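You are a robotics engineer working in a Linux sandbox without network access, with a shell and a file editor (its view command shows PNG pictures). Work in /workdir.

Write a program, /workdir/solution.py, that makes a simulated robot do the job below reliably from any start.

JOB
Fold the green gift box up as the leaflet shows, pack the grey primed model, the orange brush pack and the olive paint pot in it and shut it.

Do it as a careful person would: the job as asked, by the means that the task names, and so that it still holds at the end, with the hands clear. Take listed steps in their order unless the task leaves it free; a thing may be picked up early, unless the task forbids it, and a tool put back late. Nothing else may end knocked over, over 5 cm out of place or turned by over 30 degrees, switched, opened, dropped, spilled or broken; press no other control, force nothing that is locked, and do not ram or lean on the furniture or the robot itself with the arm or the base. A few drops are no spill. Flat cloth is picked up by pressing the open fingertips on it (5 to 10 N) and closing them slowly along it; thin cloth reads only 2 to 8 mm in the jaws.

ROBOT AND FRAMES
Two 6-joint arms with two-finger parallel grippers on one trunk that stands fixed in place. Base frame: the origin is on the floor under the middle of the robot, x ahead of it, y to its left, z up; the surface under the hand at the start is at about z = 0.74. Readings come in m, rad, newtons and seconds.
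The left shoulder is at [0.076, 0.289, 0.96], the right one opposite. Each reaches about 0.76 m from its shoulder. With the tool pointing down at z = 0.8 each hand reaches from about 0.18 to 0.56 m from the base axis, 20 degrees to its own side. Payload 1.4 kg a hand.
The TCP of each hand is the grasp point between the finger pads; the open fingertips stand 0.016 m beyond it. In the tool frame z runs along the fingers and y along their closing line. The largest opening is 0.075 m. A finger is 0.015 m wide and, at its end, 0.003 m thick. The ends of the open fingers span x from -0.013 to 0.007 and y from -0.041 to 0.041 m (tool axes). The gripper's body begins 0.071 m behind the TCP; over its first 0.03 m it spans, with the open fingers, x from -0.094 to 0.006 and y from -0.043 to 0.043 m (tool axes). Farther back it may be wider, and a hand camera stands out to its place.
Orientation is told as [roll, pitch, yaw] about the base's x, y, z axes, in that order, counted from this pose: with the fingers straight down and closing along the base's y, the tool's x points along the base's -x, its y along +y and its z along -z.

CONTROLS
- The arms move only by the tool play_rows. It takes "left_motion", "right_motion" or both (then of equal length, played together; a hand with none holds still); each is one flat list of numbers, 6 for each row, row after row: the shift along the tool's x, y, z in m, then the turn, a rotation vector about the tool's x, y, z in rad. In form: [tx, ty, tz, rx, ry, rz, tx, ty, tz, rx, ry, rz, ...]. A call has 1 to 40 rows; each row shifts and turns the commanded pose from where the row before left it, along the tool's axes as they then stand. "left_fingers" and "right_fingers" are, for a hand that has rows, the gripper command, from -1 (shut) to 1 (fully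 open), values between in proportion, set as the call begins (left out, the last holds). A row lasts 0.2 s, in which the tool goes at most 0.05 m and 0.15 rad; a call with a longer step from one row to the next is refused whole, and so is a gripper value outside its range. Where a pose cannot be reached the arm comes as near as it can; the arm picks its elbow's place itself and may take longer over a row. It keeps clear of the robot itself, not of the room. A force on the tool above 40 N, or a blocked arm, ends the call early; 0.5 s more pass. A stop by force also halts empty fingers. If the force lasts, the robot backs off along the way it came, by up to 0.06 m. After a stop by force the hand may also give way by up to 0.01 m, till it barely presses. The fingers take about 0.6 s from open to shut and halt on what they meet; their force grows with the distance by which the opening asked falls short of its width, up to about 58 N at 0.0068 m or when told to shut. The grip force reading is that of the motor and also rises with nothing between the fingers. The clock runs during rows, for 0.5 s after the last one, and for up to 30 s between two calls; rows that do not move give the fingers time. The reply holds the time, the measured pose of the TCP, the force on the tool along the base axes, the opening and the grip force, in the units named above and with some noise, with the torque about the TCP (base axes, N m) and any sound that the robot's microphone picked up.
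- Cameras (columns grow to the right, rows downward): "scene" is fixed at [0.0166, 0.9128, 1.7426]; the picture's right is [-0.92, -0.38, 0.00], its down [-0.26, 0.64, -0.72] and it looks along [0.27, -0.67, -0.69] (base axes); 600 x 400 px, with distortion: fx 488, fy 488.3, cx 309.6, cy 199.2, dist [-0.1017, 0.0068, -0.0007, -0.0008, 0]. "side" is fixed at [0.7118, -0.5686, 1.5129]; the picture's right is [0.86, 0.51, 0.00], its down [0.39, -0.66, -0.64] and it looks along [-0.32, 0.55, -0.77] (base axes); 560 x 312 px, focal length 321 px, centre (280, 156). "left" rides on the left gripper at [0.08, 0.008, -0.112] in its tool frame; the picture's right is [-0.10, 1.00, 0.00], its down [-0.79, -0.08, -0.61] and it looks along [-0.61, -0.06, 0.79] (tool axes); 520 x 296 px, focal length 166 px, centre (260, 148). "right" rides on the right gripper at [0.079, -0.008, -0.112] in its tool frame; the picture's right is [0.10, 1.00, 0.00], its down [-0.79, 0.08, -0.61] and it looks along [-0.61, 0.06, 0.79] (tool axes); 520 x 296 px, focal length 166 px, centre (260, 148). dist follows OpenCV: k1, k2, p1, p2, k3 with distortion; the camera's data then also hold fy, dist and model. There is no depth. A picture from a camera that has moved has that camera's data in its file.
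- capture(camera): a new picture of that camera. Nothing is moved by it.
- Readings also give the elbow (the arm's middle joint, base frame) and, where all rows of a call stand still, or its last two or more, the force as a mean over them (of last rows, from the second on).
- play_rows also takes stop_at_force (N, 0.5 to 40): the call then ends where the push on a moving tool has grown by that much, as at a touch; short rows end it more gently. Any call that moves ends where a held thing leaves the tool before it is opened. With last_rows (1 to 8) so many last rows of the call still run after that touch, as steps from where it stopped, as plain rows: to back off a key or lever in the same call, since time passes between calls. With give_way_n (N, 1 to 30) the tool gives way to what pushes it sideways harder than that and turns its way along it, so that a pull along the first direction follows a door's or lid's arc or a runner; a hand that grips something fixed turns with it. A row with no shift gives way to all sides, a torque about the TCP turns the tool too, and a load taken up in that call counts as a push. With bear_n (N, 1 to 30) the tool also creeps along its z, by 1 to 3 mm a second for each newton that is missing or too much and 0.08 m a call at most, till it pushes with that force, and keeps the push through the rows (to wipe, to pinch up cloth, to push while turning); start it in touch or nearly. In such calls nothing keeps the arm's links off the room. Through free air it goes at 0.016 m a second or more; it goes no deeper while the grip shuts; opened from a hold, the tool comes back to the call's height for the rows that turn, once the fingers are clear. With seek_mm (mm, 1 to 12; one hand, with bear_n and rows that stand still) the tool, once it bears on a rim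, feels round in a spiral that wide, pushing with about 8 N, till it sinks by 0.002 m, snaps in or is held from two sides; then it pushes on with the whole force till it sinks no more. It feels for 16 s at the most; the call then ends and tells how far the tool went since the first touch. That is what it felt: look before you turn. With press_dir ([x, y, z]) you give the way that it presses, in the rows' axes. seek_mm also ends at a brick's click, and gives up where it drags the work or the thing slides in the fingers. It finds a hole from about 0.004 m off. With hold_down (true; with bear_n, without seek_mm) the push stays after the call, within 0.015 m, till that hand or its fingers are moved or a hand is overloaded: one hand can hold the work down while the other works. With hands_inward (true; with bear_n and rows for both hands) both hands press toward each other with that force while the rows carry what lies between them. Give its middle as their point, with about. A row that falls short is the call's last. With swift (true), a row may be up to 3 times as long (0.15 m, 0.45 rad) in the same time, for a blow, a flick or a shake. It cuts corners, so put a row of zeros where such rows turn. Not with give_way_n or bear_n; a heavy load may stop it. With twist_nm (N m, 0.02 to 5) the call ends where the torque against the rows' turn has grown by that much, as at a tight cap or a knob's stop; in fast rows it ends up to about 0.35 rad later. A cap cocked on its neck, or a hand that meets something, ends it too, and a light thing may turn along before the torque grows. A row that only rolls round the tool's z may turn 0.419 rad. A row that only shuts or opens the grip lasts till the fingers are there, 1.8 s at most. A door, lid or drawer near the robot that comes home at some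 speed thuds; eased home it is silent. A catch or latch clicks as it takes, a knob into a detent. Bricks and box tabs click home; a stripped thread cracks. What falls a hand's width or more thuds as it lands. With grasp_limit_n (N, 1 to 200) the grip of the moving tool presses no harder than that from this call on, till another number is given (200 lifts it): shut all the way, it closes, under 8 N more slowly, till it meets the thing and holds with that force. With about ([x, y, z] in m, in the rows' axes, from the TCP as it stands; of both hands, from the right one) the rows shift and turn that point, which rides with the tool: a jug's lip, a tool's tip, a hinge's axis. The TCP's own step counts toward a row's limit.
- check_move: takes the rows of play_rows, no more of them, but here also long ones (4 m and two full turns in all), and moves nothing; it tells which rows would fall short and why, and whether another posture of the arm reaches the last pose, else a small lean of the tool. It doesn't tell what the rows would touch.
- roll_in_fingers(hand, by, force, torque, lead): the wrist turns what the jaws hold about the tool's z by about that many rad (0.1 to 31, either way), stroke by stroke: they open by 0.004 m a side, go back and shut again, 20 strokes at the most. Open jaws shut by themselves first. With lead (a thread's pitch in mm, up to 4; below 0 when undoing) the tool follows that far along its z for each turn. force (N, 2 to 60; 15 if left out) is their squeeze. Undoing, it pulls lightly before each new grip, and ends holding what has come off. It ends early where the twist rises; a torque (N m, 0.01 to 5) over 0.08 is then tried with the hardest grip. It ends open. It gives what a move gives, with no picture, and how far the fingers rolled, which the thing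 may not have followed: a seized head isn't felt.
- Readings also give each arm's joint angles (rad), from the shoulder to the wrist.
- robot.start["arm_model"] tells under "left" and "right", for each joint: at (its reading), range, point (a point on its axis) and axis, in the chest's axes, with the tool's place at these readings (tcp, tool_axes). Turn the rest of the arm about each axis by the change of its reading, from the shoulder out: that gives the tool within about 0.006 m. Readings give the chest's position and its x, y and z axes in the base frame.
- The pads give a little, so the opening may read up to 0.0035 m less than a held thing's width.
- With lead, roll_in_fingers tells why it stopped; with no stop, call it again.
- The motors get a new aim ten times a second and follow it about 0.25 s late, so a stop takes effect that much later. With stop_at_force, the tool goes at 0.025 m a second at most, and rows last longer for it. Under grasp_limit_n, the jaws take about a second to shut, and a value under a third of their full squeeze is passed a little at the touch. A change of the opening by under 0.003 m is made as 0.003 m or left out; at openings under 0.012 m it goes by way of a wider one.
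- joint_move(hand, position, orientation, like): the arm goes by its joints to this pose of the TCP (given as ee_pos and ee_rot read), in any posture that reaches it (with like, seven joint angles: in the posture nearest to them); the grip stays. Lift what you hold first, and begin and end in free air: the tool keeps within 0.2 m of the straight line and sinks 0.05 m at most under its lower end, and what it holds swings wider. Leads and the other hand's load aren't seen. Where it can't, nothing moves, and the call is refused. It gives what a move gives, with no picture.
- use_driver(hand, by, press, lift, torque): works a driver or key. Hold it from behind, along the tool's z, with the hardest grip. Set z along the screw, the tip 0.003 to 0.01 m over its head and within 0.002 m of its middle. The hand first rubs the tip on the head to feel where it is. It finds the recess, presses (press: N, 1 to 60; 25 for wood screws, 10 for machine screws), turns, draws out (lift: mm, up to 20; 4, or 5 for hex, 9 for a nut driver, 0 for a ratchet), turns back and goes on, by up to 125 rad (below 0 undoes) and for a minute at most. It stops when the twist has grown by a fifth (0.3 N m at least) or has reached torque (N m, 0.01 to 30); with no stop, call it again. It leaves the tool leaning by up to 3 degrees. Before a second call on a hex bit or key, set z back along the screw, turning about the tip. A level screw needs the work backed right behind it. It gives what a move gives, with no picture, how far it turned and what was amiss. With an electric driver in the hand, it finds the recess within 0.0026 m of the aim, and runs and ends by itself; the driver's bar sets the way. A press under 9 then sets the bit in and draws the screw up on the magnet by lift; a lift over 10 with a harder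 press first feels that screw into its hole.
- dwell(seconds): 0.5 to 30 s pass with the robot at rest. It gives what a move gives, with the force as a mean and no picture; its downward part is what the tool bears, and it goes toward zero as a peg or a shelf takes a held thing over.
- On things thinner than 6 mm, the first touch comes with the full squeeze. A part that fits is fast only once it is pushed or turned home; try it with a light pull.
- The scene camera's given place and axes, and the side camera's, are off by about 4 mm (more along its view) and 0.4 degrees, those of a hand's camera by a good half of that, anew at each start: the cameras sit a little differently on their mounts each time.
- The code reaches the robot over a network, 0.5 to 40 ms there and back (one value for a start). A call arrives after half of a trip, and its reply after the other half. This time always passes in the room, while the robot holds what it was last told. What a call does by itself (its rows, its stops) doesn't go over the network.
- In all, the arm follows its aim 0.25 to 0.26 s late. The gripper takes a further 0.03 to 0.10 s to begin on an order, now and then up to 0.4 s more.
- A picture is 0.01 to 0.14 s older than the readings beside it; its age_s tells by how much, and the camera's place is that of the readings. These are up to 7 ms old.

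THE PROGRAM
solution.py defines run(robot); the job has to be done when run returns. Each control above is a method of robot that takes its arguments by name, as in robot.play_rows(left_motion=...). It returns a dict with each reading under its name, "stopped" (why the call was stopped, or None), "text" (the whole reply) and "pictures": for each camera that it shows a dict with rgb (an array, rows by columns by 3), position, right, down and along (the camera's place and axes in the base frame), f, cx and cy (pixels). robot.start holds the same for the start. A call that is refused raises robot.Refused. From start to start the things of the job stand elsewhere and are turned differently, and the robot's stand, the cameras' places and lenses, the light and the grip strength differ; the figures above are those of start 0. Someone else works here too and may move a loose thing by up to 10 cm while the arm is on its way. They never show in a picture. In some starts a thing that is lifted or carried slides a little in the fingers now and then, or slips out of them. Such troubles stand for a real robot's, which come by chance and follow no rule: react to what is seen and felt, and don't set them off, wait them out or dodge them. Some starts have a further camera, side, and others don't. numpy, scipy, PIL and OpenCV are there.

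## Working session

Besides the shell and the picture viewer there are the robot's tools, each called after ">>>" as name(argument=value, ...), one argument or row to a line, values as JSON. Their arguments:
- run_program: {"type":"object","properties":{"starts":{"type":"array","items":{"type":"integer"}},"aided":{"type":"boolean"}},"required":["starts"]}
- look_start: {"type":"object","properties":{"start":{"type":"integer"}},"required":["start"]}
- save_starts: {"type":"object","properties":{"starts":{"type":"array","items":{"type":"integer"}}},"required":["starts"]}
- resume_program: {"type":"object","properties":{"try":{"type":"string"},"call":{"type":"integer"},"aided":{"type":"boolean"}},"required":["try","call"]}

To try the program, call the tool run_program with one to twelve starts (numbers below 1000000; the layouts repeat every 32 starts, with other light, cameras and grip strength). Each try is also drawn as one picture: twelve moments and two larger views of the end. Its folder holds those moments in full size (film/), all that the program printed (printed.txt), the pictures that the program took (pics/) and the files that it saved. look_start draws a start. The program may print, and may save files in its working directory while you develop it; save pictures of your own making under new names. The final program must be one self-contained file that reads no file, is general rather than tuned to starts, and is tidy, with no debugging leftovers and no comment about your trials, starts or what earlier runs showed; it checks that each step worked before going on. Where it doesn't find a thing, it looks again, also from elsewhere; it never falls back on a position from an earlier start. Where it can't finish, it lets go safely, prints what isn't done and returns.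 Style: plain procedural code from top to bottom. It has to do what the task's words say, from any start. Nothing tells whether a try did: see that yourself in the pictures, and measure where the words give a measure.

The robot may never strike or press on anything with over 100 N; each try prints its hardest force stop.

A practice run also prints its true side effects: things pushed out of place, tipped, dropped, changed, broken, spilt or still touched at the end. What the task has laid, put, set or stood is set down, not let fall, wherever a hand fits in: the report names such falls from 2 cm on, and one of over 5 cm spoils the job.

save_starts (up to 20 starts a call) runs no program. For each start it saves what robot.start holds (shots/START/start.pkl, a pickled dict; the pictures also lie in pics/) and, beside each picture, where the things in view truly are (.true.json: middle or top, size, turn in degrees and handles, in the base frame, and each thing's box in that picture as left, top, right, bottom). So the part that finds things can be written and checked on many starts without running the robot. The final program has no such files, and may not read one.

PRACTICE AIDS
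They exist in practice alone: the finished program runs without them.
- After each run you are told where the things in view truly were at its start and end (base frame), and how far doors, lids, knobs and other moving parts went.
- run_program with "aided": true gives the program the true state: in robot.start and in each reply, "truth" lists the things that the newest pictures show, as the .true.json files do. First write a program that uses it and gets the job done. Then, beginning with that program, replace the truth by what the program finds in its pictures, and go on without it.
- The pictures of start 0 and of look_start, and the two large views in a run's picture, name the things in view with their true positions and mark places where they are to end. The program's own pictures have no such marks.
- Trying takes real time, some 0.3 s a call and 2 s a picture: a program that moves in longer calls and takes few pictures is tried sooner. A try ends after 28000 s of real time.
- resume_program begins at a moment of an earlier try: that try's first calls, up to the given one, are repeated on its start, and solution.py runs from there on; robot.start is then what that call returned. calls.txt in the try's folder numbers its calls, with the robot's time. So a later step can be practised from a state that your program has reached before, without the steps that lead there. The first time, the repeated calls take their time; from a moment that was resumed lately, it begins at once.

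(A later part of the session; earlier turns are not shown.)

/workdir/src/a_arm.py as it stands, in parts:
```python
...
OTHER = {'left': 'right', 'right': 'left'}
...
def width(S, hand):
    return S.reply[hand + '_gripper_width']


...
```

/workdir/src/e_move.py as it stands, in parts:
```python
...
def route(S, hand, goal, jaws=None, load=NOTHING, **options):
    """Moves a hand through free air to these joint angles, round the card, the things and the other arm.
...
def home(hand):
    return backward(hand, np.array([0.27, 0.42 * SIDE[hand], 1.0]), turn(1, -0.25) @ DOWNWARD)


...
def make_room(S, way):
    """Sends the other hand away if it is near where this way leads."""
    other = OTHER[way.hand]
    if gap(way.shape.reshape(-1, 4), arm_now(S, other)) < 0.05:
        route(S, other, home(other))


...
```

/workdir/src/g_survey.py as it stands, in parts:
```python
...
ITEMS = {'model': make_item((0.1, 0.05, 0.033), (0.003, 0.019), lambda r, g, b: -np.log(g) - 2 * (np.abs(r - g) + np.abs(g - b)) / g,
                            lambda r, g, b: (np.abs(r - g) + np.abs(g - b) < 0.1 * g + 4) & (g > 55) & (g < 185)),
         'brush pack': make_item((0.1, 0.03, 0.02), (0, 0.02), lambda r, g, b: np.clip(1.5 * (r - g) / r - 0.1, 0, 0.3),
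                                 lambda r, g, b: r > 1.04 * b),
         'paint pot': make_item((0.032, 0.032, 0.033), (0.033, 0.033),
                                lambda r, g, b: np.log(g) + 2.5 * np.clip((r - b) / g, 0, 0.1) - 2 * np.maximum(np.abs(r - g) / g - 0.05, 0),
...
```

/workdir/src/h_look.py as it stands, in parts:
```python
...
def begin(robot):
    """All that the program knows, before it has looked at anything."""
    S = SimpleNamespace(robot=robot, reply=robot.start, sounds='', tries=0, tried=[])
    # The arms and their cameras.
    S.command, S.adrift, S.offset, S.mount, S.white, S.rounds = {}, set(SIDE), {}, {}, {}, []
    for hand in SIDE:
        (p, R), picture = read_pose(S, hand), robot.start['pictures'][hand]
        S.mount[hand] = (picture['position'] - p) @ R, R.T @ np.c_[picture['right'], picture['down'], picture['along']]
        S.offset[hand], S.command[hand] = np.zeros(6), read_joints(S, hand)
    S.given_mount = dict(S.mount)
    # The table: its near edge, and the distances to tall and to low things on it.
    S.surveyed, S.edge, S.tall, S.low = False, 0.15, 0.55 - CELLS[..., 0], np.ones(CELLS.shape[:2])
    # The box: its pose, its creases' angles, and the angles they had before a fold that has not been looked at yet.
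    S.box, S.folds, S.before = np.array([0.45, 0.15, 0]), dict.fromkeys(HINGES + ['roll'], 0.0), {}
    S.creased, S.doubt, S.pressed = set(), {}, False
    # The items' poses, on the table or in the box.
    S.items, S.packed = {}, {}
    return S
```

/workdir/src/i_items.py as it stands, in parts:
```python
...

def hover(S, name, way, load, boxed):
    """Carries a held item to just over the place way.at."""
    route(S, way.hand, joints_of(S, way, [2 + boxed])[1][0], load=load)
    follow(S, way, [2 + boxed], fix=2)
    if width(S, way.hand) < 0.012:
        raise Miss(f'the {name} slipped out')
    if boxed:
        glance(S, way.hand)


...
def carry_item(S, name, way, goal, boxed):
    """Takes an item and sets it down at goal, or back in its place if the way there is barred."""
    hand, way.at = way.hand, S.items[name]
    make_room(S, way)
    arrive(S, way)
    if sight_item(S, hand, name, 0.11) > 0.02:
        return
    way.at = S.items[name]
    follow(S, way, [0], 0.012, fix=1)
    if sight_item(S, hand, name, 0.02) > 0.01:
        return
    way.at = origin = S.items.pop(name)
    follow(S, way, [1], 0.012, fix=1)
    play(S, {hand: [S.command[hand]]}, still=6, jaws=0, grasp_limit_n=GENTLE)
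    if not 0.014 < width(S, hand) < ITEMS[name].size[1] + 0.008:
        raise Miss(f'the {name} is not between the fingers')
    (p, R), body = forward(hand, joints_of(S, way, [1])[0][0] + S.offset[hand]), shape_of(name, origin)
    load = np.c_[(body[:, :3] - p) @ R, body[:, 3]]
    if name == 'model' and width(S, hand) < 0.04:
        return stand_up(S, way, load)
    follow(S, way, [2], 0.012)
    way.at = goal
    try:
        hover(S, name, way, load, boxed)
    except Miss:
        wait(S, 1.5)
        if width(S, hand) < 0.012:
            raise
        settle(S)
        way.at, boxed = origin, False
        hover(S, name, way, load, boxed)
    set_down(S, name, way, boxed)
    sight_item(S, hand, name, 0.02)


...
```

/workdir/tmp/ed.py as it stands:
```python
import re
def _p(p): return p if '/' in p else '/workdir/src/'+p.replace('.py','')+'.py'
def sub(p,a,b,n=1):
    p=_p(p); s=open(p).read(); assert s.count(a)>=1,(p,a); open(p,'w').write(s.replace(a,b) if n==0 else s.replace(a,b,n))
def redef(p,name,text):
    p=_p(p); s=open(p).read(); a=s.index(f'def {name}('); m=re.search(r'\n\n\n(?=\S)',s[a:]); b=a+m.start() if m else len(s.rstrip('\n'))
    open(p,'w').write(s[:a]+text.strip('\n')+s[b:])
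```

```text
truly, at the start (base frame, m): green gift box middle [0.475, 0.05, 0.741], turned -3.0 degrees; grey primed model middle [0.676, -0.161, 0.757], turned 5.0 degrees; green gift box inside top [0.475, 0.052, 0.743], turned -3.0 degrees; orange brush pack middle [0.481, -0.255, 0.75], turned -38.0 degrees; olive paint pot middle [0.44, -0.171, 0.756], turned -47.0 degrees; green gift box left side middle [0.359, 0.057, 0.741], turned to 0.0 degrees (shut 90.0, open 0.0); green gift box left front ear middle [0.353, -0.045, 0.741], turned to -0.0 degrees (shut 90.0, open 0.0); green gift box left back ear middle [0.365, 0.158, 0.741], turned to 0.0 degrees (shut 90.0, open 0.0); green gift box inner wall middle [0.466, -0.106, 0.741], turned to -0.0 degrees (shut 90.0, open 0.0); green gift box wall top middle [0.468, -0.079, 0.741], turned to -0.0 degrees (shut 90.0, open 0.0); green gift box front wall middle [0.469, -0.051, 0.741], turned to -0.0 degrees (shut 90.0, open 0.0); green gift box left lid wing middle [0.382, 0.257, 0.741], turned to 0.0 degrees (shut 90.0, open 0.0); green gift box back wall middle [0.481, 0.152, 0.741], turned to -0.0 degrees (shut 90.0, open 0.0); green gift box lid middle [0.487, 0.247, 0.741], turned to 0.0 degrees (shut 90.0, open 0.0); green gift box right front ear middle [0.585, -0.059, 0.741], turned to -0.0 degrees (shut 90.0, open 0.0); green gift box right side middle [0.591, 0.043, 0.741], turned to 0.0 degrees (shut 90.0, open 0.0)
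truly, at the end (base frame, m): green gift box middle [0.423, 0.032, 0.741], turned 23.0 degrees; grey primed model middle [0.41, 0.061, 0.76], turned 113.0 degrees; green gift box inside top [0.422, 0.034, 0.743], turned 23.0 degrees; orange brush pack middle [0.419, -0.001, 0.753], turned 24.0 degrees; olive paint pot middle [0.489, 0.032, 0.759], turned -25.0 degrees; green gift box back wall middle [0.392, 0.104, 0.766], turned to 87.5 degrees (shut 90.0, open 0.0); green gift box right back ear middle [0.453, 0.125, 0.766], turned to 89.4 degrees (shut 90.0, open 0.0); green gift box left back ear middle [0.335, 0.075, 0.766], turned to 89.4 degrees (shut 90.0, open 0.0); blue box lid middle [0.536, -0.645, 0.757], turned -90.0 degrees
truly, parts that move: green gift box left side turns from 90 (shut) to 0 (open) degrees: 0 at the start, 0 to 152.3 on the way, 90 at the end; green gift box left front ear turns from 90 (shut) to 0 (open) degrees: -0 at the start, -43.9 to 130 on the way, 89.6 at the end; green gift box left back ear turns from 90 (shut) to 0 (open) degrees: 0 at the start, -44.4 to 147.7 on the way, 89.4 at the end; green gift box inner wall turns from 90 (shut) to 0 (open) degrees: -0 at the start, -0.6 to 109.4 on the way, 87.8 at the end; green gift box wall top turns from 90 (shut) to 0 (open) degrees: -0 at the start, -2.7 to 96.6 on the way, 91.4 at the end; green gift box front wall turns from 90 (shut) to 0 (open) degrees: -0 at the start, -4.9 to 90.5 on the way, 89.4 at the end; green gift box left lid wing turns from 90 (shut) to 0 (open) degrees: 0 at the start, 0 to 153.9 on the way, 91.6 at the end; green gift box back wall turns from 90 (shut) to 0 (open) degrees: -0 at the start, -2 to 90.5 on the way, 87.5 at the end
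done shut_box 768 box 0.428 0.039 25 off [5.  7.2 1.8] NB=87 FB=85(89) FW=85(89) BW=111(88) LID=67(94) NW=94(92) FWi=94(91) FL=122(86) wt91

start 144: the program ran to its end; ended at 1566 s after 730 calls; force stops 0; side effects: none; picture: runs/131_start144/film.png
truly, at the start (base frame, m): green gift box middle [0.415, 0.201, 0.741], turned 1.0 degrees; grey primed model middle [0.441, -0.044, 0.757], turned 165.0 degrees; green gift box inside top [0.415, 0.202, 0.743], turned 1.0 degrees; orange brush pack middle [0.454, -0.161, 0.75], turned -162.0 degrees; olive paint pot middle [0.298, -0.052, 0.756], turned 105.0 degrees; green gift box left side middle [0.299, 0.198, 0.741], turned to 0.0 degrees (shut 90.0, open 0.0); green gift box left front ear middle [0.301, 0.096, 0.741], turned to -0.0 degrees (shut 90.0, open 0.0); green gift box left back ear middle [0.297, 0.299, 0.741], turned to 0.0 degrees (shut 90.0, open 0.0); green gift box front wall middle [0.417, 0.099, 0.741], turned to -0.0 degrees (shut 90.0, open 0.0); green gift box wall top middle [0.417, 0.071, 0.741], turned to -0.0 degrees (shut 90.0, open 0.0); green gift box inner wall middle [0.418, 0.044, 0.741], turned to -0.0 degrees (shut 90.0, open 0.0); green gift box back wall middle [0.413, 0.302, 0.741], turned to -0.0 degrees (shut 90.0, open 0.0); green gift box left lid wing middle [0.305, 0.399, 0.741], turned to 0.0 degrees (shut 90.0, open 0.0); green gift box right side middle [0.531, 0.203, 0.741], turned to 0.0 degrees (shut 90.0, open 0.0); green gift box right front ear middle [0.533, 0.101, 0.741], turned to -0.0 degrees (shut 90.0, open 0.0); green gift box lid middle [0.411, 0.398, 0.741], turned to 0.0 degrees (shut 90.0, open 0.0)
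truly, at the end (base frame, m): green gift box middle [0.415, 0.051, 0.741], turned 17.0 degrees; grey primed model middle [0.409, 0.082, 0.76], turned 106.0 degrees; green gift box inside top [0.415, 0.052, 0.743], turned 17.0 degrees; orange brush pack middle [0.402, 0.015, 0.753], turned -164.0 degrees; blue box lid middle [0.386, -0.495, 0.757], turned -90.0 degrees; green gift box back wall middle [0.393, 0.125, 0.766], turned to 87.6 degrees (shut 90.0, open 0.0); green gift box left back ear middle [0.333, 0.102, 0.766], turned to 89.5 degrees (shut 90.0, open 0.0); green gift box right back ear middle [0.455, 0.14, 0.766], turned to 89.4 degrees (shut 90.0, open 0.0); green gift box lid middle [0.413, 0.057, 0.788], turned to 94.6 degrees (shut 90.0, open 0.0)
truly, parts that move: green gift box left side turns from 90 (shut) to 0 (open) degrees: 0 at the start, 0 to 153.3 on the way, 90.2 at the end; green gift box left front ear turns from 90 (shut) to 0 (open) degrees: -0 at the start, -47.4 to 130 on the way, 89.6 at the end; green gift box left back ear turns from 90 (shut) to 0 (open) degrees: 0 at the start, -47.8 to 149 on the way, 89.5 at the end; green gift box front wall turns from 90 (shut) to 0 (open) degrees: -0 at the start, -5.6 to 90.5 on the way, 89.4 at the end; green gift box wall top turns from 90 (shut) to 0 (open) degrees: -0 at the start, -1.2 to 97.1 on the way, 93.1 at the end; green gift box inner wall turns from 90 (shut) to 0 (open) degrees: -0 at the start, -2.8 to 109.3 on the way, 86 at the end; green gift box back wall turns from 90 (shut) to 0 (open) degrees: -0 at the start, -2.1 to 90.5 on the way, 87.6 at the end; green gift box left lid wing turns from 90 (shut) to 0 (open) degrees: 0 at the start, 0 to 154 on the way,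 91.8 at the end
done shut_box 730 box 0.418 0.046 17 off [ 2.7 -5.  -0.5] NB=86(90) FB=85(89) FW=90 BW=87 LID=92 NW=94 FWi=95(92) FL=88(85) wt93

start 145: the program ran to its end; ended at 1577 s after 748 calls; force stops 0; side effects: none; picture: runs/131_start145/film.png
truly, at the start (base frame, m): green gift box middle [0.491, 0.089, 0.741], turned -24.0 degrees; grey primed model middle [0.661, -0.199, 0.757], turned 40.0 degrees; green gift box inside top [0.492, 0.091, 0.743], turned -24.0 degrees; orange brush pack middle [0.39, -0.149, 0.75], turned -130.0 degrees; olive paint pot middle [0.424, -0.235, 0.756], turned 69.0 degrees; green gift box left side middle [0.384, 0.135, 0.741], turned to 0.0 degrees (shut 90.0, open 0.0); green gift box left front ear middle [0.344, 0.041, 0.741], turned to -0.0 degrees (shut 90.0, open 0.0); green gift box left back ear middle [0.425, 0.228, 0.741], turned to 0.0 degrees (shut 90.0, open 0.0); green gift box front wall middle [0.45, -0.004, 0.741], turned to -0.0 degrees (shut 90.0, open 0.0); green gift box wall top middle [0.439, -0.029, 0.741], turned to -0.0 degrees (shut 90.0, open 0.0); green gift box inner wall middle [0.428, -0.055, 0.741], turned to -0.0 degrees (shut 90.0, open 0.0); green gift box back wall middle [0.531, 0.182, 0.741], turned to -0.0 degrees (shut 90.0, open 0.0); green gift box left lid wing middle [0.474, 0.315, 0.741], turned to 0.0 degrees (shut 90.0, open 0.0); green gift box lid middle [0.57, 0.27, 0.741], turned to 0.0 degrees (shut 90.0, open 0.0); green gift box right side middle [0.597, 0.043, 0.741], turned to 0.0 degrees (shut 90.0, open 0.0); green gift box right front ear middle [0.556, -0.051, 0.741], turned to -0.0 degrees (shut 90.0, open 0.0)
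truly, at the end (base frame, m): green gift box middle [0.433, 0.014, 0.741], turned 25.0 degrees; grey primed model middle [0.427, 0.044, 0.76], turned 113.0 degrees; green gift box inside top [0.433, 0.016, 0.743], turned 25.0 degrees; orange brush pack middle [0.431, -0.019, 0.753], turned -155.0 degrees; olive paint pot middle [0.5, 0.018, 0.759], turned 96.0 degrees; blue box lid middle [0.536, -0.595, 0.757], turned -90.0 degrees; green gift box back wall middle [0.4, 0.085, 0.766], turned to 87.6 degrees (shut 90.0, open 0.0); green gift box right back ear middle [0.46, 0.108, 0.766], turned to 89.4 degrees (shut 90.0, open 0.0); green gift box left back ear middle [0.345, 0.054, 0.766], turned to 89.5 degrees (shut 90.0, open 0.0); green gift box left front ear middle [0.408, -0.078, 0.766], turned to 89.6 degrees (shut 90.0, open 0.0)
truly, parts that move: green gift box left side turns from 90 (shut) to 0 (open) degrees: 0 at the start, 0 to 159.8 on the way, 90.8 at the end; green gift box left front ear turns from 90 (shut) to 0 (open) degrees: -0 at the start, -69.1 to 130.4 on the way, 89.6 at the end; green gift box left back ear turns from 90 (shut) to 0 (open) degrees: 0 at the start, -69.4 to 148.3 on the way, 89.5 at the end; green gift box front wall turns from 90 (shut) to 0 (open) degrees: -0 at the start, -4.6 to 90.5 on the way, 89.4 at the end; green gift box wall top turns from 90 (shut) to 0 (open) degrees: -0 at the start, -0.5 to 95.5 on the way, 91.6 at the end; green gift box inner wall turns from 90 (shut) to 0 (open) degrees: -0 at the start, -2.3 to 109.9 on the way, 87.6 at the end; green gift box back wall turns from 90 (shut) to 0 (open) degrees: -0 at the start, -1.9 to 90.5 on the way, 87.6 at the end; green gift box left lid wing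 turns from 90 (shut) to 0 (open) degrees: 0 at the start, 0 to 153.6 on the way, 91.5 at the end
done shut_box 748 box 0.440 0.021 26 off [7.  6.9 1.3] NB=93(90) FB=86(89) FW=82(89) BW=86 LID=94 NW=94 FWi=94 FL=88(85) wt92

start 146: the program ran to its end; ended at 1561 s after 763 calls; force stops 0; side effects: none; picture: runs/131_start146/film.png
truly, at the start (base frame, m): green gift box middle [0.532, 0.242, 0.741], turned 45.0 degrees; grey primed model middle [0.384, -0.063, 0.757], turned -175.0 degrees; green gift box inside top [0.531, 0.243, 0.743], turned 45.0 degrees; orange brush pack middle [0.406, -0.237, 0.75], turned 107.0 degrees; olive paint pot middle [0.489, -0.144, 0.756], turned -125.0 degrees; green gift box left back ear middle [0.379, 0.231, 0.741], turned to 0.0 degrees (shut 90.0, open 0.0); green gift box left side middle [0.45, 0.16, 0.741], turned to 0.0 degrees (shut 90.0, open 0.0); green gift box left lid wing middle [0.316, 0.309, 0.741], turned to 0.0 degrees (shut 90.0, open 0.0); green gift box left front ear middle [0.523, 0.088, 0.741], turned to -0.0 degrees (shut 90.0, open 0.0); green gift box back wall middle [0.461, 0.314, 0.741], turned to -0.0 degrees (shut 90.0, open 0.0); blue box lid middle [0.536, -0.545, 0.757], turned -90.0 degrees; green gift box lid middle [0.393, 0.382, 0.741], turned to -0.0 degrees (shut 90.0, open 0.0); green gift box front wall middle [0.604, 0.17, 0.741], turned to -0.0 degrees (shut 90.0, open 0.0); green gift box lid flap middle [0.328, 0.446, 0.741], turned to 0.0 degrees (shut 90.0, open 0.0); green gift box wall top middle [0.624, 0.151, 0.741], turned to -0.0 degrees (shut 90.0, open 0.0); green gift box inner wall middle [0.643, 0.131, 0.741], turned to -0.0 degrees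 (shut 90.0, open 0.0)
truly, at the end (base frame, m): green gift box middle [0.435, 0.022, 0.741], turned 18.0 degrees; grey primed model middle [0.433, 0.053, 0.76], turned 109.0 degrees; green gift box inside top [0.434, 0.024, 0.743], turned 18.0 degrees; orange brush pack middle [0.428, -0.011, 0.753], turned 18.0 degrees; olive paint pot middle [0.498, 0.015, 0.759], turned -102.0 degrees; blue box lid middle [0.536, -0.545, 0.757], turned -90.0 degrees; green gift box back wall middle [0.411, 0.096, 0.766], turned to 87.6 degrees (shut 90.0, open 0.0); green gift box left back ear middle [0.351, 0.072, 0.766], turned to 89.4 degrees (shut 90.0, open 0.0); green gift box right back ear middle [0.473, 0.112, 0.766], turned to 89.4 degrees (shut 90.0, open 0.0); green gift box left front ear middle [0.399, -0.067, 0.766], turned to 89.6 degrees (shut 90.0, open 0.0)
truly, parts that move: green gift box left back ear turns from 90 (shut) to 0 (open) degrees: 0 at the start, -36.7 to 148 on the way, 89.4 at the end; green gift box left side turns from 90 (shut) to 0 (open) degrees: 0 at the start, 0 to 150.2 on the way, 89.9 at the end; green gift box left lid wing turns from 90 (shut) to 0 (open) degrees: 0 at the start, 0 to 153.8 on the way, 91.6 at the end; green gift box left front ear turns from 90 (shut) to 0 (open) degrees: -0 at the start, -36.2 to 129.3 on the way, 89.6 at the end; green gift box back wall turns from 90 (shut) to 0 (open) degrees: -0 at the start, -2 to 90.5 on the way, 87.6 at the end; green gift box lid turns from 90 (shut) to 0 (open) degrees: -0 at the start, -1.3 to 94.9 on the way, 94.8 at the end; green gift box front wall turns from 90 (shut) to 0 (open) degrees: -0 at the start, -4.2 to 90.5 on the way, 89.4 at the end; green gift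 box lid flap turns from 90 (shut) to 0 (open) degrees: 0 at the start, -1.3 to 116.6 on the way, 84.8 at the end
done shut_box 763 box 0.442 0.021 18 off [ 7.3 -1.4  0.5] NB=93(89) FB=85(89) FW=90 BW=88 LID=92(95) NW=94 FWi=94 FL=88(85) wt91

start 148: the program ran to its end; ended at 1710 s after 853 calls; force stops 0; side effects: none; picture: runs/131_start148/film.png
truly, at the start (base frame, m): green gift box middle [0.507, 0.241, 0.741], turned -23.0 degrees; grey primed model middle [0.726, -0.074, 0.757], turned 135.0 degrees; green gift box inside top [0.508, 0.243, 0.743], turned -23.0 degrees; orange brush pack middle [0.516, -0.089, 0.75], turned 49.0 degrees; olive paint pot middle [0.424, -0.01, 0.756], turned -42.0 degrees; green gift box left front ear middle [0.361, 0.191, 0.741], turned to -0.0 degrees (shut 90.0, open 0.0); green gift box left side middle [0.4, 0.286, 0.741], turned to 0.0 degrees (shut 90.0, open 0.0); green gift box inner wall middle [0.447, 0.097, 0.741], turned to -0.0 degrees (shut 90.0, open 0.0); green gift box wall top middle [0.458, 0.122, 0.741], turned to -0.0 degrees (shut 90.0, open 0.0); green gift box front wall middle [0.469, 0.148, 0.741], turned to -0.0 degrees (shut 90.0, open 0.0); blue box lid middle [0.536, -0.495, 0.757], turned -90.0 degrees; green gift box left back ear middle [0.439, 0.379, 0.741], turned to 0.0 degrees (shut 90.0, open 0.0); green gift box right front ear middle [0.575, 0.102, 0.741], turned to -0.0 degrees (shut 90.0, open 0.0); green gift box back wall middle [0.546, 0.335, 0.741], turned to -0.0 degrees (shut 90.0, open 0.0); green gift box right side middle [0.615, 0.197, 0.741], turned to 0.0 degrees (shut 90.0, open 0.0); green gift box left lid wing middle [0.487,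 0.467, 0.741], turned to 0.0 degrees (shut 90.0, open 0.0)
truly, at the end (base frame, m): green gift box middle [0.44, 0.063, 0.741], turned -4.0 degrees; grey primed model middle [0.568, -0.295, 0.757], turned 125.0 degrees; green gift box inside top [0.44, 0.065, 0.743], turned -4.0 degrees; orange brush pack middle [0.486, -0.251, 0.75], turned 31.0 degrees; olive paint pot middle [0.408, -0.334, 0.756], turned -42.0 degrees; green gift box left lid wing middle [0.367, 0.258, 0.795], turned to 92.2 degrees (shut 90.0, open 0.0); green gift box wall top middle [0.435, -0.01, 0.791], turned to 90.0 degrees (shut 90.0, open 0.0); green gift box lid flap middle [0.459, 0.327, 0.818], turned to 59.1 degrees (shut 90.0, open 0.0); green gift box left front ear middle [0.374, -0.006, 0.765], turned to 89.6 degrees (shut 90.0, open 0.0); green gift box inner wall middle [0.435, -0.006, 0.766], turned to 89.2 degrees (shut 90.0, open 0.0); green gift box front wall middle [0.435, -0.013, 0.766], turned to 89.4 degrees (shut 90.0, open 0.0); green gift box lid middle [0.454, 0.255, 0.777], turned to 2.1 degrees (shut 90.0, open 0.0); green gift box left side middle [0.35, 0.069, 0.766], turned to 91.4 degrees (shut 90.0, open 0.0); green gift box left back ear middle [0.382, 0.142, 0.765], turned to 87.8 degrees (shut 90.0, open 0.0); green gift box right front ear middle [0.497, -0.014, 0.766], turned to 89.6 degrees (shut 90.0, open 0.0); green gift box right lid wing middle [0.539, 0.246, 0.795], turned to 92.5 degrees (shut 90.0, open 0.0)
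truly, parts that move: green gift box left front ear turns from 90 (shut) to 0 (open) degrees: -0 at the start, -56.5 to 131.1 on the way, 89.6 at the end; green gift box left side turns from 90 (shut) to 0 (open) degrees: 0 at the start, 0 to 156 on the way, 91.4 at the end; green gift box inner wall turns from 90 (shut) to 0 (open) degrees: -0 at the start, -3.2 to 111.1 on the way, 89.2 at the end; green gift box wall top turns from 90 (shut) to 0 (open) degrees: -0 at the start, -0.7 to 90 on the way, 90 at the end; green gift box front wall turns from 90 (shut) to 0 (open) degrees: -0 at the start, -4.9 to 90.5 on the way, 89.4 at the end; green gift box left back ear turns from 90 (shut) to 0 (open) degrees: 0 at the start, -56.9 to 147.7 on the way, 87.8 at the end; green gift box right front ear turns from 90 (shut) to 0 (open) degrees: -0 at the start, -35.8 to 130.1 on the way, 89.6 at the end; green gift box back wall turns from 90 (shut) to 0 (open) degrees: -0 at the start, -2.5 to 38.6 on the way, 15.6 at the end
gave up pack_items could not pack the model box 0.450 0.060 -5 off [10.  -3.4 -1. ] NB=88 FB=88 FW=91 BW=17 LID=-1(2) NW=93 FWi=92 FL=61 wt90

start 149: the program ran to its end; ended at 1469 s after 708 calls; force stops 0; side effects: none; picture: runs/131_start149/film.png
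truly, at the start (base frame, m): green gift box middle [0.387, 0.108, 0.741], turned 37.0 degrees; grey primed model middle [0.607, -0.233, 0.757], turned 91.0 degrees; green gift box inside top [0.386, 0.11, 0.743], turned 37.0 degrees; orange brush pack middle [0.307, -0.242, 0.75], turned -102.0 degrees; olive paint pot middle [0.4, -0.198, 0.756], turned 37.0 degrees; green gift box left side middle [0.294, 0.038, 0.741], turned to 0.0 degrees (shut 90.0, open 0.0); green gift box left back ear middle [0.233, 0.118, 0.741], turned to 0.0 degrees (shut 90.0, open 0.0); green gift box back wall middle [0.325, 0.189, 0.741], turned to -0.0 degrees (shut 90.0, open 0.0); green gift box left front ear middle [0.356, -0.043, 0.741], turned to -0.0 degrees (shut 90.0, open 0.0); green gift box front wall middle [0.448, 0.028, 0.741], turned to -0.0 degrees (shut 90.0, open 0.0); green gift box wall top middle [0.465, 0.005, 0.741], turned to -0.0 degrees (shut 90.0, open 0.0); green gift box inner wall middle [0.481, -0.016, 0.741], turned to -0.0 degrees (shut 90.0, open 0.0); green gift box right side middle [0.479, 0.179, 0.741], turned to 0.0 degrees (shut 90.0, open 0.0); green gift box left lid wing middle [0.181, 0.204, 0.741], turned to 0.0 degrees (shut 90.0, open 0.0); green gift box lid middle [0.267, 0.265, 0.741], turned to -0.0 degrees (shut 90.0, open 0.0); green gift box right back ear middle [0.418, 0.259, 0.741], turned to 0.0 degrees (shut 90.0, open 0.0)
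truly, at the end (base frame, m): green gift box middle [0.41, 0.036, 0.741], turned 17.0 degrees; green gift box inside top [0.41, 0.037, 0.743], turned 17.0 degrees; orange brush pack middle [0.4, 0.002, 0.753], turned -163.0 degrees; blue box lid middle [0.436, -0.595, 0.757], turned -90.0 degrees; green gift box back wall middle [0.387, 0.11, 0.766], turned to 87.6 degrees (shut 90.0, open 0.0); green gift box left back ear middle [0.327, 0.087, 0.766], turned to 89.4 degrees (shut 90.0, open 0.0); green gift box right back ear middle [0.45, 0.125, 0.766], turned to 89.4 degrees (shut 90.0, open 0.0)
truly, parts that move: green gift box left side turns from 90 (shut) to 0 (open) degrees: 0 at the start, 0 to 151.6 on the way, 89.7 at the end; green gift box left back ear turns from 90 (shut) to 0 (open) degrees: 0 at the start, -41.8 to 148.5 on the way, 89.4 at the end; green gift box back wall turns from 90 (shut) to 0 (open) degrees: -0 at the start, -1.8 to 90.5 on the way, 87.6 at the end; green gift box left front ear turns from 90 (shut) to 0 (open) degrees: -0 at the start, -41.4 to 129.6 on the way, 89.6 at the end; green gift box front wall turns from 90 (shut) to 0 (open) degrees: -0 at the start, -4.4 to 90.5 on the way, 89.4 at the end; green gift box wall top turns from 90 (shut) to 0 (open) degrees: -0 at the start, -1.2 to 90.7 on the way, 89.5 at the end; green gift box inner wall turns from 90 (shut) to 0 (open) degrees: -0 at the start, -2.5 to 111.5 on the way, 90.2 at the end; green gift box right side turns from 90 (shut) to 0 (open) degrees: 0 at the start, 0 to 149.7 on the way, 89.7 at the end
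done shut_box 708 box 0.419 0.041 18 off [8.5 5.4 1.4] NB=86(89) FB=86(89) FW=79(89) BW=86 LID=93 NW=93 FWi=93 FL=88(84) wt90
```

```bash
cd /workdir; grep -H '!!' runs/131_start*/log.txt | cut -c14-200; sed -n '1,32p' runs/131_start148/log.txt | cut -c1-200; echo ...; sed -n '/## 9/,$p' runs/131_start148/log.txt | cut -c1-200
```

```text
t135/log.txt:70s !! Miss stopped in row 7 (right hand): the held thing left the tool; the commanded pose is now the measured one ['carry_item:1507', 'hover:1441', 'route:791', 'play:722']
t135/log.txt:413s !! Miss the box is not where it was ['glance:1315']
t135/log.txt:1168s !! Miss the fingers missed the card ['twist:1962', 'grip_card:1729']
t135/log.txt:1204s !! Miss the fingers missed the card ['twist:1962', 'grip_card:1729']
t135/log.txt:1420s !! Miss the box is not where it was ['glance:1315']
t135/log.txt:1479s !! Miss the box is not where it was ['glance:1315']
t137/log.txt:78s !! Miss stopped in row 3 (right hand): the force on the tool passed its limit at 40 N (the readings are from after the stop); the commanded pose is now the measured one [
t137/log.txt:109s !! Miss stopped in row 6 (right hand): the held thing left the tool; the commanded pose is now the measured one ['carry_item:1507', 'hover:1441', 'route:791', 'play:722'
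t137/log.txt:1429s !! Miss stopped in row 3 (right hand): the held thing left the tool; the commanded pose is now the measured one ['carry_item:1504', 'follow:833', 'play:722']
t139/log.txt:1195s !! Miss stopped in row 2 (left hand): the force on the tool passed its limit at 40 N (the readings are from after the stop); the commanded pose is now the measured one 
t143/log.txt:1396s !! Miss stopped in row 14 (right hand): the held thing left the tool; the commanded pose is now the measured one ['carry_item:1507', 'hover:1441', 'route:791', 'play:72
t143/log.txt:1447s !! Miss the paint pot is not between the fingers ['carry_item:1499']
t146/log.txt:120s !! Miss stopped in row 1 (right hand): the held thing left the tool; the commanded pose is now the measured one ['carry_item:1507', 'hover:1441', 'route:791', 'play:722'
t149/log.txt:717s !! Miss left hand out of reach, approached as far as the arm can: row 6 (row 6: joint 4 at its end (1 is at the shoulder); short by 0.017 m and 0.122 rad) ['straighten:1
t149/log.txt:970s !! Miss the fingers missed the card ['twist:1962', 'grip_card:1729']
0s ## 0 get_ready call 0 real 0
38s   take_bearings 8 box 0.516 0.235 -24 off [ 8.6 -5.7 -0.5] wt0 {'l': [-1.4, -0.5, -0.4, -2.9, 2.3, -0.2], 'r': [-1.9, -0.5, 0.1, -0.9, 1.7, 2.8]}
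38s   survey edge 0.344 {'model': [0.719, -0.095, 0.771], 'brush pack': [0.52, -0.094, 0.84], 'paint pot': [0.428, -0.014, 0.0]}
38s ## 1 clear_table call 26 real 81
38s carry_item brush pack [ 0.484 -0.26   0.524] False
53s   sight_item 3 [ 0.52  -0.097  0.841]
55s   sight_item 1 [ 0.52  -0.096  0.84 ]
73s   sight_item 3 [ 0.486 -0.259  0.536]
73s carry_item paint pot [ 0.404 -0.34   0.   ] False
77s   sight_item 2 [ 0.429 -0.014  0.   ]
79s   sight_item 1 [ 0.429 -0.013  0.   ]
99s   sight_item 2 [ 0.405 -0.338  0.   ]
99s draw_near model
103s   sight_item 7 [ 0.713 -0.099  0.771]
121s   sight_item 15 [ 0.67  -0.114  0.778]
121s carry_item model [ 0.544 -0.32   0.524] False
125s   sight_item 5 [ 0.67  -0.118  0.783]
127s   sight_item 11 [ 0.665 -0.125  0.819]
127s carry_item model [ 0.544 -0.32   0.524] False
129s   sight_item 4 [ 0.668 -0.122  0.819]
131s   sight_item 3 [ 0.667 -0.12   0.828]
150s   sight_item 6 [ 0.549 -0.319  0.504]
150s ## 2 place_blank call 97 real 196
158s   look box 0.517 0.235 -24 off [ 9.8 -5.8 -0.5] wt0
158s   best_place 0.56 [0.449 0.045 0.816]
158s move_box [0.449 0.045 0.816]
158s slide [0.449 0.045 0.816]
173s   glance 107/113 [-0.1 -1.6 -0.3]
182s   glance 117/120 [ 0.8 -0.9 -0.2]
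204s   look box 0.480 0.119 12 off [ 7.7 -5.4 -1.2] wt0
204s slide [0.449 0.045 0.816]
211s   glance 85/89 [ 3.   0.3 -0.4]
...
1308s ## 9 pack_items call 613 real 1534
1308s lock
1308s push_down -4 25
1308s   best_place 0.71 [ 0.449  0.06  -0.087]
1308s move_box [ 0.449  0.06  -0.087]
1312s   glance 154/206 [-0.5  1.6  0.1]
1327s   look box 0.450 0.060 -5 off [10.  -2.9 -0.9] NB=87 FB=88 FW=91 BW=17 LID=-0 NW=93 FWi=92 FL=60 wt81
1332s   prepare l2:0.67
1349s   look box 0.450 0.059 -5 off [10.2 -3.9 -1.1] NB=87 FB=88 FW=91 BW=17 LID=-0(2) NW=93 FWi=92 FL=60 wt90
1349s carry_item model [ 0.436  0.091 -0.088] True
1354s   sight_item 3 [ 0.552 -0.318  0.501]
1356s   sight_item 2 [ 0.55  -0.317  0.506]
  >> play_rows 1370.0 right hand out of reach, approached as far as the arm can: row 28 (row 28: the arm would meet the other arm; short by 0.006 m and 0.017 rad)
1388s   sight_item 2 [ 0.55  -0.319  0.498]
1394s   look box 0.450 0.059 -5 off [10.1 -3.8 -1. ] NB=87 FB=88 FW=91 BW=17 LID=-0 NW=93 FWi=92 FL=60 wt90
1394s carry_item model [ 0.436  0.092 -0.088] True
1400s   sight_item 1 [ 0.55  -0.317  0.498]
1402s   sight_item 2 [ 0.551 -0.317  0.513]
  >> play_rows 1415.5 right hand out of reach, approached as far as the arm can: row 28 (row 28: the arm would meet the other arm; short by 0.009 m and 0.017 rad)
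1434s   sight_item 2 [ 0.55  -0.317  0.521]
1440s   look box 0.450 0.059 -5 off [10.2 -3.8 -1. ] NB=87 FB=88 FW=91 BW=17 LID=-0 NW=93 FWi=92 FL=60 wt90
1440s carry_item model [ 0.436  0.092 -0.087] True
1445s   sight_item 0 [ 0.55  -0.317  0.52 ]
1447s   sight_item 2 [ 0.551 -0.317  0.517]
  >> play_rows 1460.4 right hand out of reach, approached as far as the arm can: row 28 (row 28: the arm would meet the other arm; short by 0.009 m and 0.017 rad)
1479s   sight_item 4 [ 0.548 -0.317  0.531]
1485s   look box 0.450 0.060 -5 off [10.1 -3.3 -1. ] NB=87 FB=88 FW=91 BW=17 LID=0 NW=93 FWi=92 FL=60 wt90
1485s carry_item model [ 0.436  0.092 -0.087] True
1491s   sight_item 1 [ 0.548 -0.317  0.541]
1493s   sight_item 1 [ 0.548 -0.317  0.539]
  >> play_rows 1506.4 right hand out of reach, approached as far as the arm can: row 28 (row 28: the arm would meet the other arm; short by 0.01 m and 0.017 rad)
1524s   sight_item 4 [ 0.551 -0.317  0.565]
1531s   look box 0.450 0.059 -5 off [10.2 -3.7 -1. ] NB=87 FB=88 FW=91 BW=18 LID=-1(2) NW=93 FWi=92 FL=60 wt90
1531s carry_item model [ 0.436  0.092 -0.087] True
1536s   sight_item 1 [ 0.551 -0.317  0.574]
1538s   sight_item 2 [ 0.551 -0.316  0.558]
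  >> play_rows 1552.2 right hand out of reach, approached as far as the arm can: row 28 (row 28: the arm would meet the other arm; short by 0.006 m and 0.017 rad)
1570s   sight_item 2 [ 0.551 -0.317  0.573]
1576s   look box 0.450 0.059 -5 off [10.5 -3.7 -1. ] NB=87 FB=88 FW=91 BW=18 LID=-1(2) NW=93 FWi=92 FL=61 wt90
1576s carry_item model [ 0.436  0.092 -0.087] True
1581s   sight_item 1 [ 0.55  -0.317  0.575]
1583s   sight_item 1 [ 0.55  -0.316  0.567]
  >> play_rows 1597.0 right hand out of reach, approached as far as the arm can: row 28 (row 28: the arm would meet the other arm; short by 0.008 m and 0.017 rad)
1615s   sight_item 2 [ 0.549 -0.318  0.57 ]
1621s   look box 0.450 0.059 -5 off [10.2 -3.6 -1. ] NB=87 FB=88 FW=90 BW=18 LID=-1(2) NW=93 FWi=92 FL=60 wt90
1621s carry_item model [ 0.436  0.092 -0.087] True
1627s   sight_item 3 [ 0.551 -0.316  0.572]
1628s   sight_item 3 [ 0.549 -0.317  0.573]
  >> play_rows 1642.0 right hand out of reach, approached as far as the arm can: row 28 (row 28: the arm would meet the other arm; short by 0.007 m and 0.017 rad)
1660s   sight_item 4 [ 0.552 -0.314  0.58 ]
1666s   look box 0.450 0.059 -5 off [10.2 -3.5 -1. ] NB=87 FB=88 FW=91 BW=17 LID=0 NW=93 FWi=91 FL=60 wt90
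1666s carry_item model [ 0.436  0.092 -0.087] True
1671s   sight_item 3 [ 0.55  -0.315  0.595]
1673s   sight_item 2 [ 0.55  -0.317  0.583]
  >> play_rows 1686.1 right hand out of reach, approached as far as the arm can: row 28 (row 28: the arm would meet the other arm; short by 0.007 m and 0.017 rad)
1704s   sight_item 1 [ 0.55  -0.317  0.589]
1710s   look box 0.450 0.060 -5 off [10.  -3.4 -1. ] NB=88 FB=88 FW=91 BW=17 LID=-1(2) NW=93 FWi=92 FL=61 wt90
```

```bash
cd /workdir; grep -H '!!' runs/131_start13[79]/log.txt | grep "40 N" | cut -c150-; grep -B8 -A3 "missed the card" runs/131_start135/log.txt runs/131_start149/log.txt | cut -c24-190; grep -B8 -A4 "passed its limit" runs/131_start137/log.txt | cut -c1-150;  grep -B6 -A6 "passed its limit" runs/131_start139/log.txt | cut -c1-150
```

```text
stop); the commanded pose is now the measured one ['carry_item:1515', 'set_down:1455', 'play:722']
 stop); the commanded pose is now the measured one ['roll_in:1887', 'follow:833', 'play:722']
xt-1099s   glance 117/174 [-1.2 -4.4 -0.4]
xt-1114s   look box 0.420 0.039 17 off [-18.4 -11.8  -2.7] NB=88 FB=88 FW=89 BW=38 LID=-1 FL=-1 wt87
xt-1114s   prepare l0:0.80 r8:0.80
xt-1118s   glance 105/141 [-0.6 -2.9 -0.4]
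xt-1146s   look box 0.418 0.040 18 off [-17.6 -12.   -2.4] NB=87 FB=88 FW=89 BW=38 LID=-2 FWi=52 FL=-2 wt86
xt-1146s twist far wing 157 20
xt-1153s   prepare l3:0.80 r17:0.80
xt-1157s   glance 119/169 [ 2.  -0.3 -0.3]
xt:1168s !! Miss the fingers missed the card ['twist:1962', 'grip_card:1729']
xt-1168s let_go
xt-1190s   look box 0.418 0.040 19 off [-18.4 -12.4  -2.4] NB=87 FB=88 FW=85(89) BW=33 LID=-3 FWi=51 FL=-2 wt85
xt-1190s twist far wing 157 20
xt-1190s   prepare l26:0.80 r8:0.80
xt-1194s   glance 113/158 [-1.2 -1.5 -0.4]
xt:1204s !! Miss the fingers missed the card ['twist:1962', 'grip_card:1729']
xt-1204s let_go
xt-1226s   look box 0.416 0.040 20 off [-17.9 -11.8  -3.1] NB=88 FB=88 FW=85(90) BW=31 LID=-4 FWi=51 FL=-2 wt85
xt-1226s twist far wing 157 20

xt-908s   glance 138/175 [ 1.9 -1.5 -0.3]
xt-922s   look box 0.421 0.042 17 off [7.8 6.7 1.4] NB=88 FB=87 FW=83(89) BW=38 LID=-0 FL=-1 wt87
xt-922s   prepare l0:0.80 r17:0.80
xt-926s   glance 106/177 [ 0.8  1.6 -0.5]
xt-954s   look box 0.420 0.044 18 off [7.6 7.  1.9] NB=88 FB=88 FW=91 BW=39 LID=-1 FWi=52 FL=-4(-1) wt86
xt-954s twist far wing 157 20
xt-954s   prepare l3:0.80 r17:0.80
xt-960s   glance 114/180 [ 0.8 -1.3 -0.4]
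xt:970s !! Miss the fingers missed the card ['twist:1962', 'grip_card:1729']
xt-970s let_go
xt-991s   look box 0.419 0.044 19 off [8.5 6.9 1.7] NB=88 FB=88 FW=84(89) BW=33 LID=-2 FWi=52 FL=-3(-1) wt85
xt-991s twist far wing 157 20
0s ## 0 get_ready call 0 real 0
39s   take_bearings 8 box 0.421 0.236 13 off [-9.6  8.   1.5] wt0 {'l': [1.8, -0.9, 1.2, 0.8, -0.6, -0.5], 'r': [0.8, -0.8, -0.2, -1.4, 1.4, -1.9]}
39s   survey edge 0.236 {'model': [0.398, -0.027, 2.46], 'brush pack': [0.458, -0.153, 0.635], 'paint pot': [0.278, 0.038, 0.0]}
39s ## 1 clear_table call 26 real 84
39s carry_item model [ 0.396 -0.26  -3.142] False
56s   sight_item 5 [ 0.398 -0.022  2.458]
58s   sight_item 3 [ 0.396 -0.021  2.45 ]
  >> play_rows 65.5 stopped in row 2 (right hand): the held thing left the tool; the commanded pose is now the measured one
  >> play_rows 77.6 stopped in row 3 (right hand): the force on the tool passed its limit at 40 N (the readings are from after the stop); the commande
78s !! Miss stopped in row 3 (right hand): the force on the tool passed its limit at 40 N (the readings are from after the stop); the commanded pose i
78s let_go
88s carry_item model [ 0.396 -0.26  -3.142] False
94s   sight_item 6 [ 0.392 -0.017  2.429]
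96s   sight_item 4 [ 0.39  -0.016  2.401]
1143s ## 6 lock_front call 538 real 1261
1143s lock
1143s roll_in
1143s   prepare r27:0.80 l83:0.80
1146s   glance 101/123 [-1.1 -2.7 -0.2]
  >> play_rows 1194.2 heard: click, click
  >> play_rows 1195.0 stopped in row 2 (left hand): the force on the tool passed its limit at 40 N (the readings are from after the stop); the command
1195s !! Miss stopped in row 2 (left hand): the force on the tool passed its limit at 40 N (the readings are from after the stop); the commanded pose 
1195s let_go
1217s   look box 0.386 0.022 -14 off [-2.8 10.8  2.5] NS=92 FS=89 NF=90 FF=90 NB=86 FB=89 FW=89 WT=89(79) IW=90(100) wt79
1217s lock
1217s push_down -4 25
1223s   prepare l0:0.80
1240s   look box 0.386 0.022 -13 off [-2.7 10.7  2.6] NS=91 FS=89 NF=90 FF=90 NB=86 FB=87 FW=91 WT=52(90) IW=52(89) wt90
```

```bash
cd /workdir; sh tmp/rd.sh 131_start137 57 90 r | cut -c1-150; cat tmp/rd.sh; sh tmp/rd.sh 131_start135 1157 1170 l | cut -c1-150;  sh tmp/rd.sh 131_start149 960 972 l | cut -c1-150; sh tmp/rd.sh 131_start149 992 1012 l | cut -c1-150
```

```text
30 575 [399 -33 825] F[-2 -1 1] w722 
32 593 [398 -30 762] F[2 0 1] w722 
33 600 [396 -31 758] F[1 0 1] w722 
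34 634 [395 -32 756] F[1 1 0] w498 
35 645 [394 -33 778] F[-1 0 -2] w502 
36 655 [397 -38 783] F[-3 -1 0] w361 
37 675 dwell [397 -37 783] F[1 0 0] w327 
38 682 joint_move [397 -37 783] F[1 0 0] w327 
39 690 joint_move [397 -37 783] F[0 1 0] w327 
40 702 [396 -33 784] F[-2 -1 0] w327 
41 709 [396 -33 784] F[-1 -1 0] w327 
42 717 [395 -31 784] F[-1 -2 0] w327 
43 724 [395 -31 784] F[-4 -4 1] w327 
44 743 [395 -30 783] F[1 0 10] w327 
45 766 [395 -31 784] F[0 0 0] w426 
46 776 [397 -29 777] F[0 0 1] w426 
47 783 joint_move [397 -29 777] F[-1 0 0] w426 
48 791 joint_move [397 -30 777] F[1 1 0] w426 
49 806 [397 -30 777] F[0 0 1] w426 
50 821 [397 -30 777] F[-1 0 1] w585 
51 833 [397 -30 777] F[1 0 0] w585 
52 848 [397 -30 833] F[-5 -3 0] w585 
53 884 [270 -421 1000] F[1 -1 0] w585 
# readings of run $1 between times $2 and $3, optionally of one hand $4
awk -v a=$2 -v b=$3 '$2>=a && $2<=b' /workdir/runs/$1/readings.txt | sed -E 's/play_rows//; s/\.//g; s/  +/ /g; s/\[ /[/g; s/-0\b/0/g' | if [ "$4" = l ]; then sed -E 's/ r \[.* w[0-9]+//'; elif [ "$4" = r ]; then sed -E 's/ l \[.* r \[/ [/'; else cat; fi | cut -c1-110
499 11572 l [342 223 961] F[1 0 0] w00 
501 11586 l [342 223 961] F[1 0 -1] w00 
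502 11594 l [342 223 961] F[0 0 0] w00 
503 11615 l [342 223 961] F[1 1 1] w00 
504 11624 l [342 223 961] F[0 0 0] w00 
505 11650 l [465 228 899] F[-3 1 -1] w750 
506 11663 l [460 238 857] F[1 -1 1] w750 
507 11678 l [455 237 854] F[2 0 0] w00 
508 11692 l [454 236 854] F[0 -1 -1] w160 
430 9610 l [333 215 961] F[1 0 0] w00 
431 9617 l [333 215 961] F[1 -1 0] w00 
432 9638 l [333 215 961] F[2 -1 -1] w00 
433 9647 l [333 215 961] F[1 1 0] w00 
434 9675 l [456 213 899] F[-2 0 0] w750 
435 9688 l [452 223 859] F[0 1 0] w750 
436 9704 l [445 222 853] F[2 0 0] w00 
437 9717 l [445 222 855] F[0 1 0] w160 
449 9952 l [329 217 961] F[-2 0 -1] w00 
451 9964 l [329 217 961] F[0 -1 0] w00 
452 9971 l [329 217 961] F[0 0 1] w00 
453 9992 l [329 217 961] F[0 0 0] w00 
454 10001 l [329 217 961] F[-1 0 1] w00 
455 10029 l [448 217 886] F[-2 1 0] w750 
456 10042 l [444 231 845] F[0 -1 0] w750 
457 10057 l [439 231 844] F[0 0 0] w18 
458 10085 l [412 231 818] F[2 0 0] w17 
```

```bash
cd /workdir; export OMP_NUM_THREADS=1 OPENBLAS_NUM_THREADS=1; cat > tmp/e.py <<'E'
exec(open('/workdir/tmp/ed.py').read())
sub('i_items',"""    hand, way.at = way.hand, S.items[name]
    make_room(S, way)
""","""    hand, way.at = way.hand, S.items[name]
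    route(S, OTHER[hand], home(OTHER[hand]))
""")
sub('i_items',"""    if not 0.014 < width(S, hand) < ITEMS[name].size[1] + 0.008:
""","""    S.held = width(S, hand)
    if not 0.014 < S.held < ITEMS[name].size[1] + 0.008:
""")
sub('i_items',"if name == 'model' and width(S, hand) < 0.04:","if name == 'model' and S.held < 0.04:")
sub('i_items',"""        if width(S, hand) < 0.012:
            raise
""","""        if has_slipped(S, hand):
            raise
""")
sub('i_items',"    if width(S, way.hand) < 0.012:\n","    if has_slipped(S, way.hand):\n")
sub('i_items',"def hover(","""def has_slipped(S, hand):
    return width(S, hand) < S.held - 0.009


def hover(""")
sub('h_look',"""    # The items' poses, on the table or in the box.
    S.items, S.packed = {}, {}
""","""    # The items' poses, on the table or in the box, and the width of the one in hand.
    S.items, S.packed, S.held = {}, {}, 0.0
""")
E
python3 tmp/e.py; ls runs/131_start149/s0*; ls runs/131_start135/s04* runs/131_start135/s05*; cat dev/r5.py; grep -h "width\|w[0-9]" /dev/null; for r in 130_start130 131_start135 131_start143 131_start146; do awk '{print $2, $NF}' runs/$r/readings.txt | grep -c . ; done
```

```text
runs/131_start149/s0002.pkl
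runs/131_start149/s0026.pkl
runs/131_start149/s0062.pkl
runs/131_start149/s0104.pkl
runs/131_start149/s0130.pkl
runs/131_start149/s0152.pkl
runs/131_start149/s0170.pkl
runs/131_start149/s0187.pkl
runs/131_start149/s0222.pkl
runs/131_start149/s0243.pkl
runs/131_start149/s0264.pkl
runs/131_start149/s0285.pkl
runs/131_start149/s0311.pkl
runs/131_start149/s0335.pkl
runs/131_start149/s0366.pkl
runs/131_start149/s0391.pkl
runs/131_start149/s0427.pkl
runs/131_start149/s0471.pkl
runs/131_start149/s0507.pkl
runs/131_start149/s0544.pkl
runs/131_start149/s0566.pkl
runs/131_start149/s0575.pkl
runs/131_start149/s0599.pkl
runs/131_start149/s0623.pkl
runs/131_start149/s0647.pkl
runs/131_start135/s0405.pkl
runs/131_start135/s0436.pkl
runs/131_start135/s0461.pkl
runs/131_start135/s0497.pkl
runs/131_start135/s0563.pkl
runs/131_start135/s0599.pkl
def run(robot):
    if start_no() == '64':
        robot = Spy(robot); S = load(robot, '/workdir/runs/123_start64/s0544.pkl')
        r = pickle.load(open(VIEW, 'rb')); S.command = r['command']; S.box = r['box']; S.items['model'] = np.array([0.418, -0.205, 1.0])
        try:
            for name in ITEMS: until(S, f'pack the {name}', lambda: is_packed(S, name), lambda: pack(S, name), 8)
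            shut_box(S); let_go(S); print('done', report(S))
        except GiveUp as e: print('gave up', e)
        return
    go(robot, 10, 10)
VIEW = '/workdir/runs/123_start64/views/123.pkl'
693
687
620
621
```

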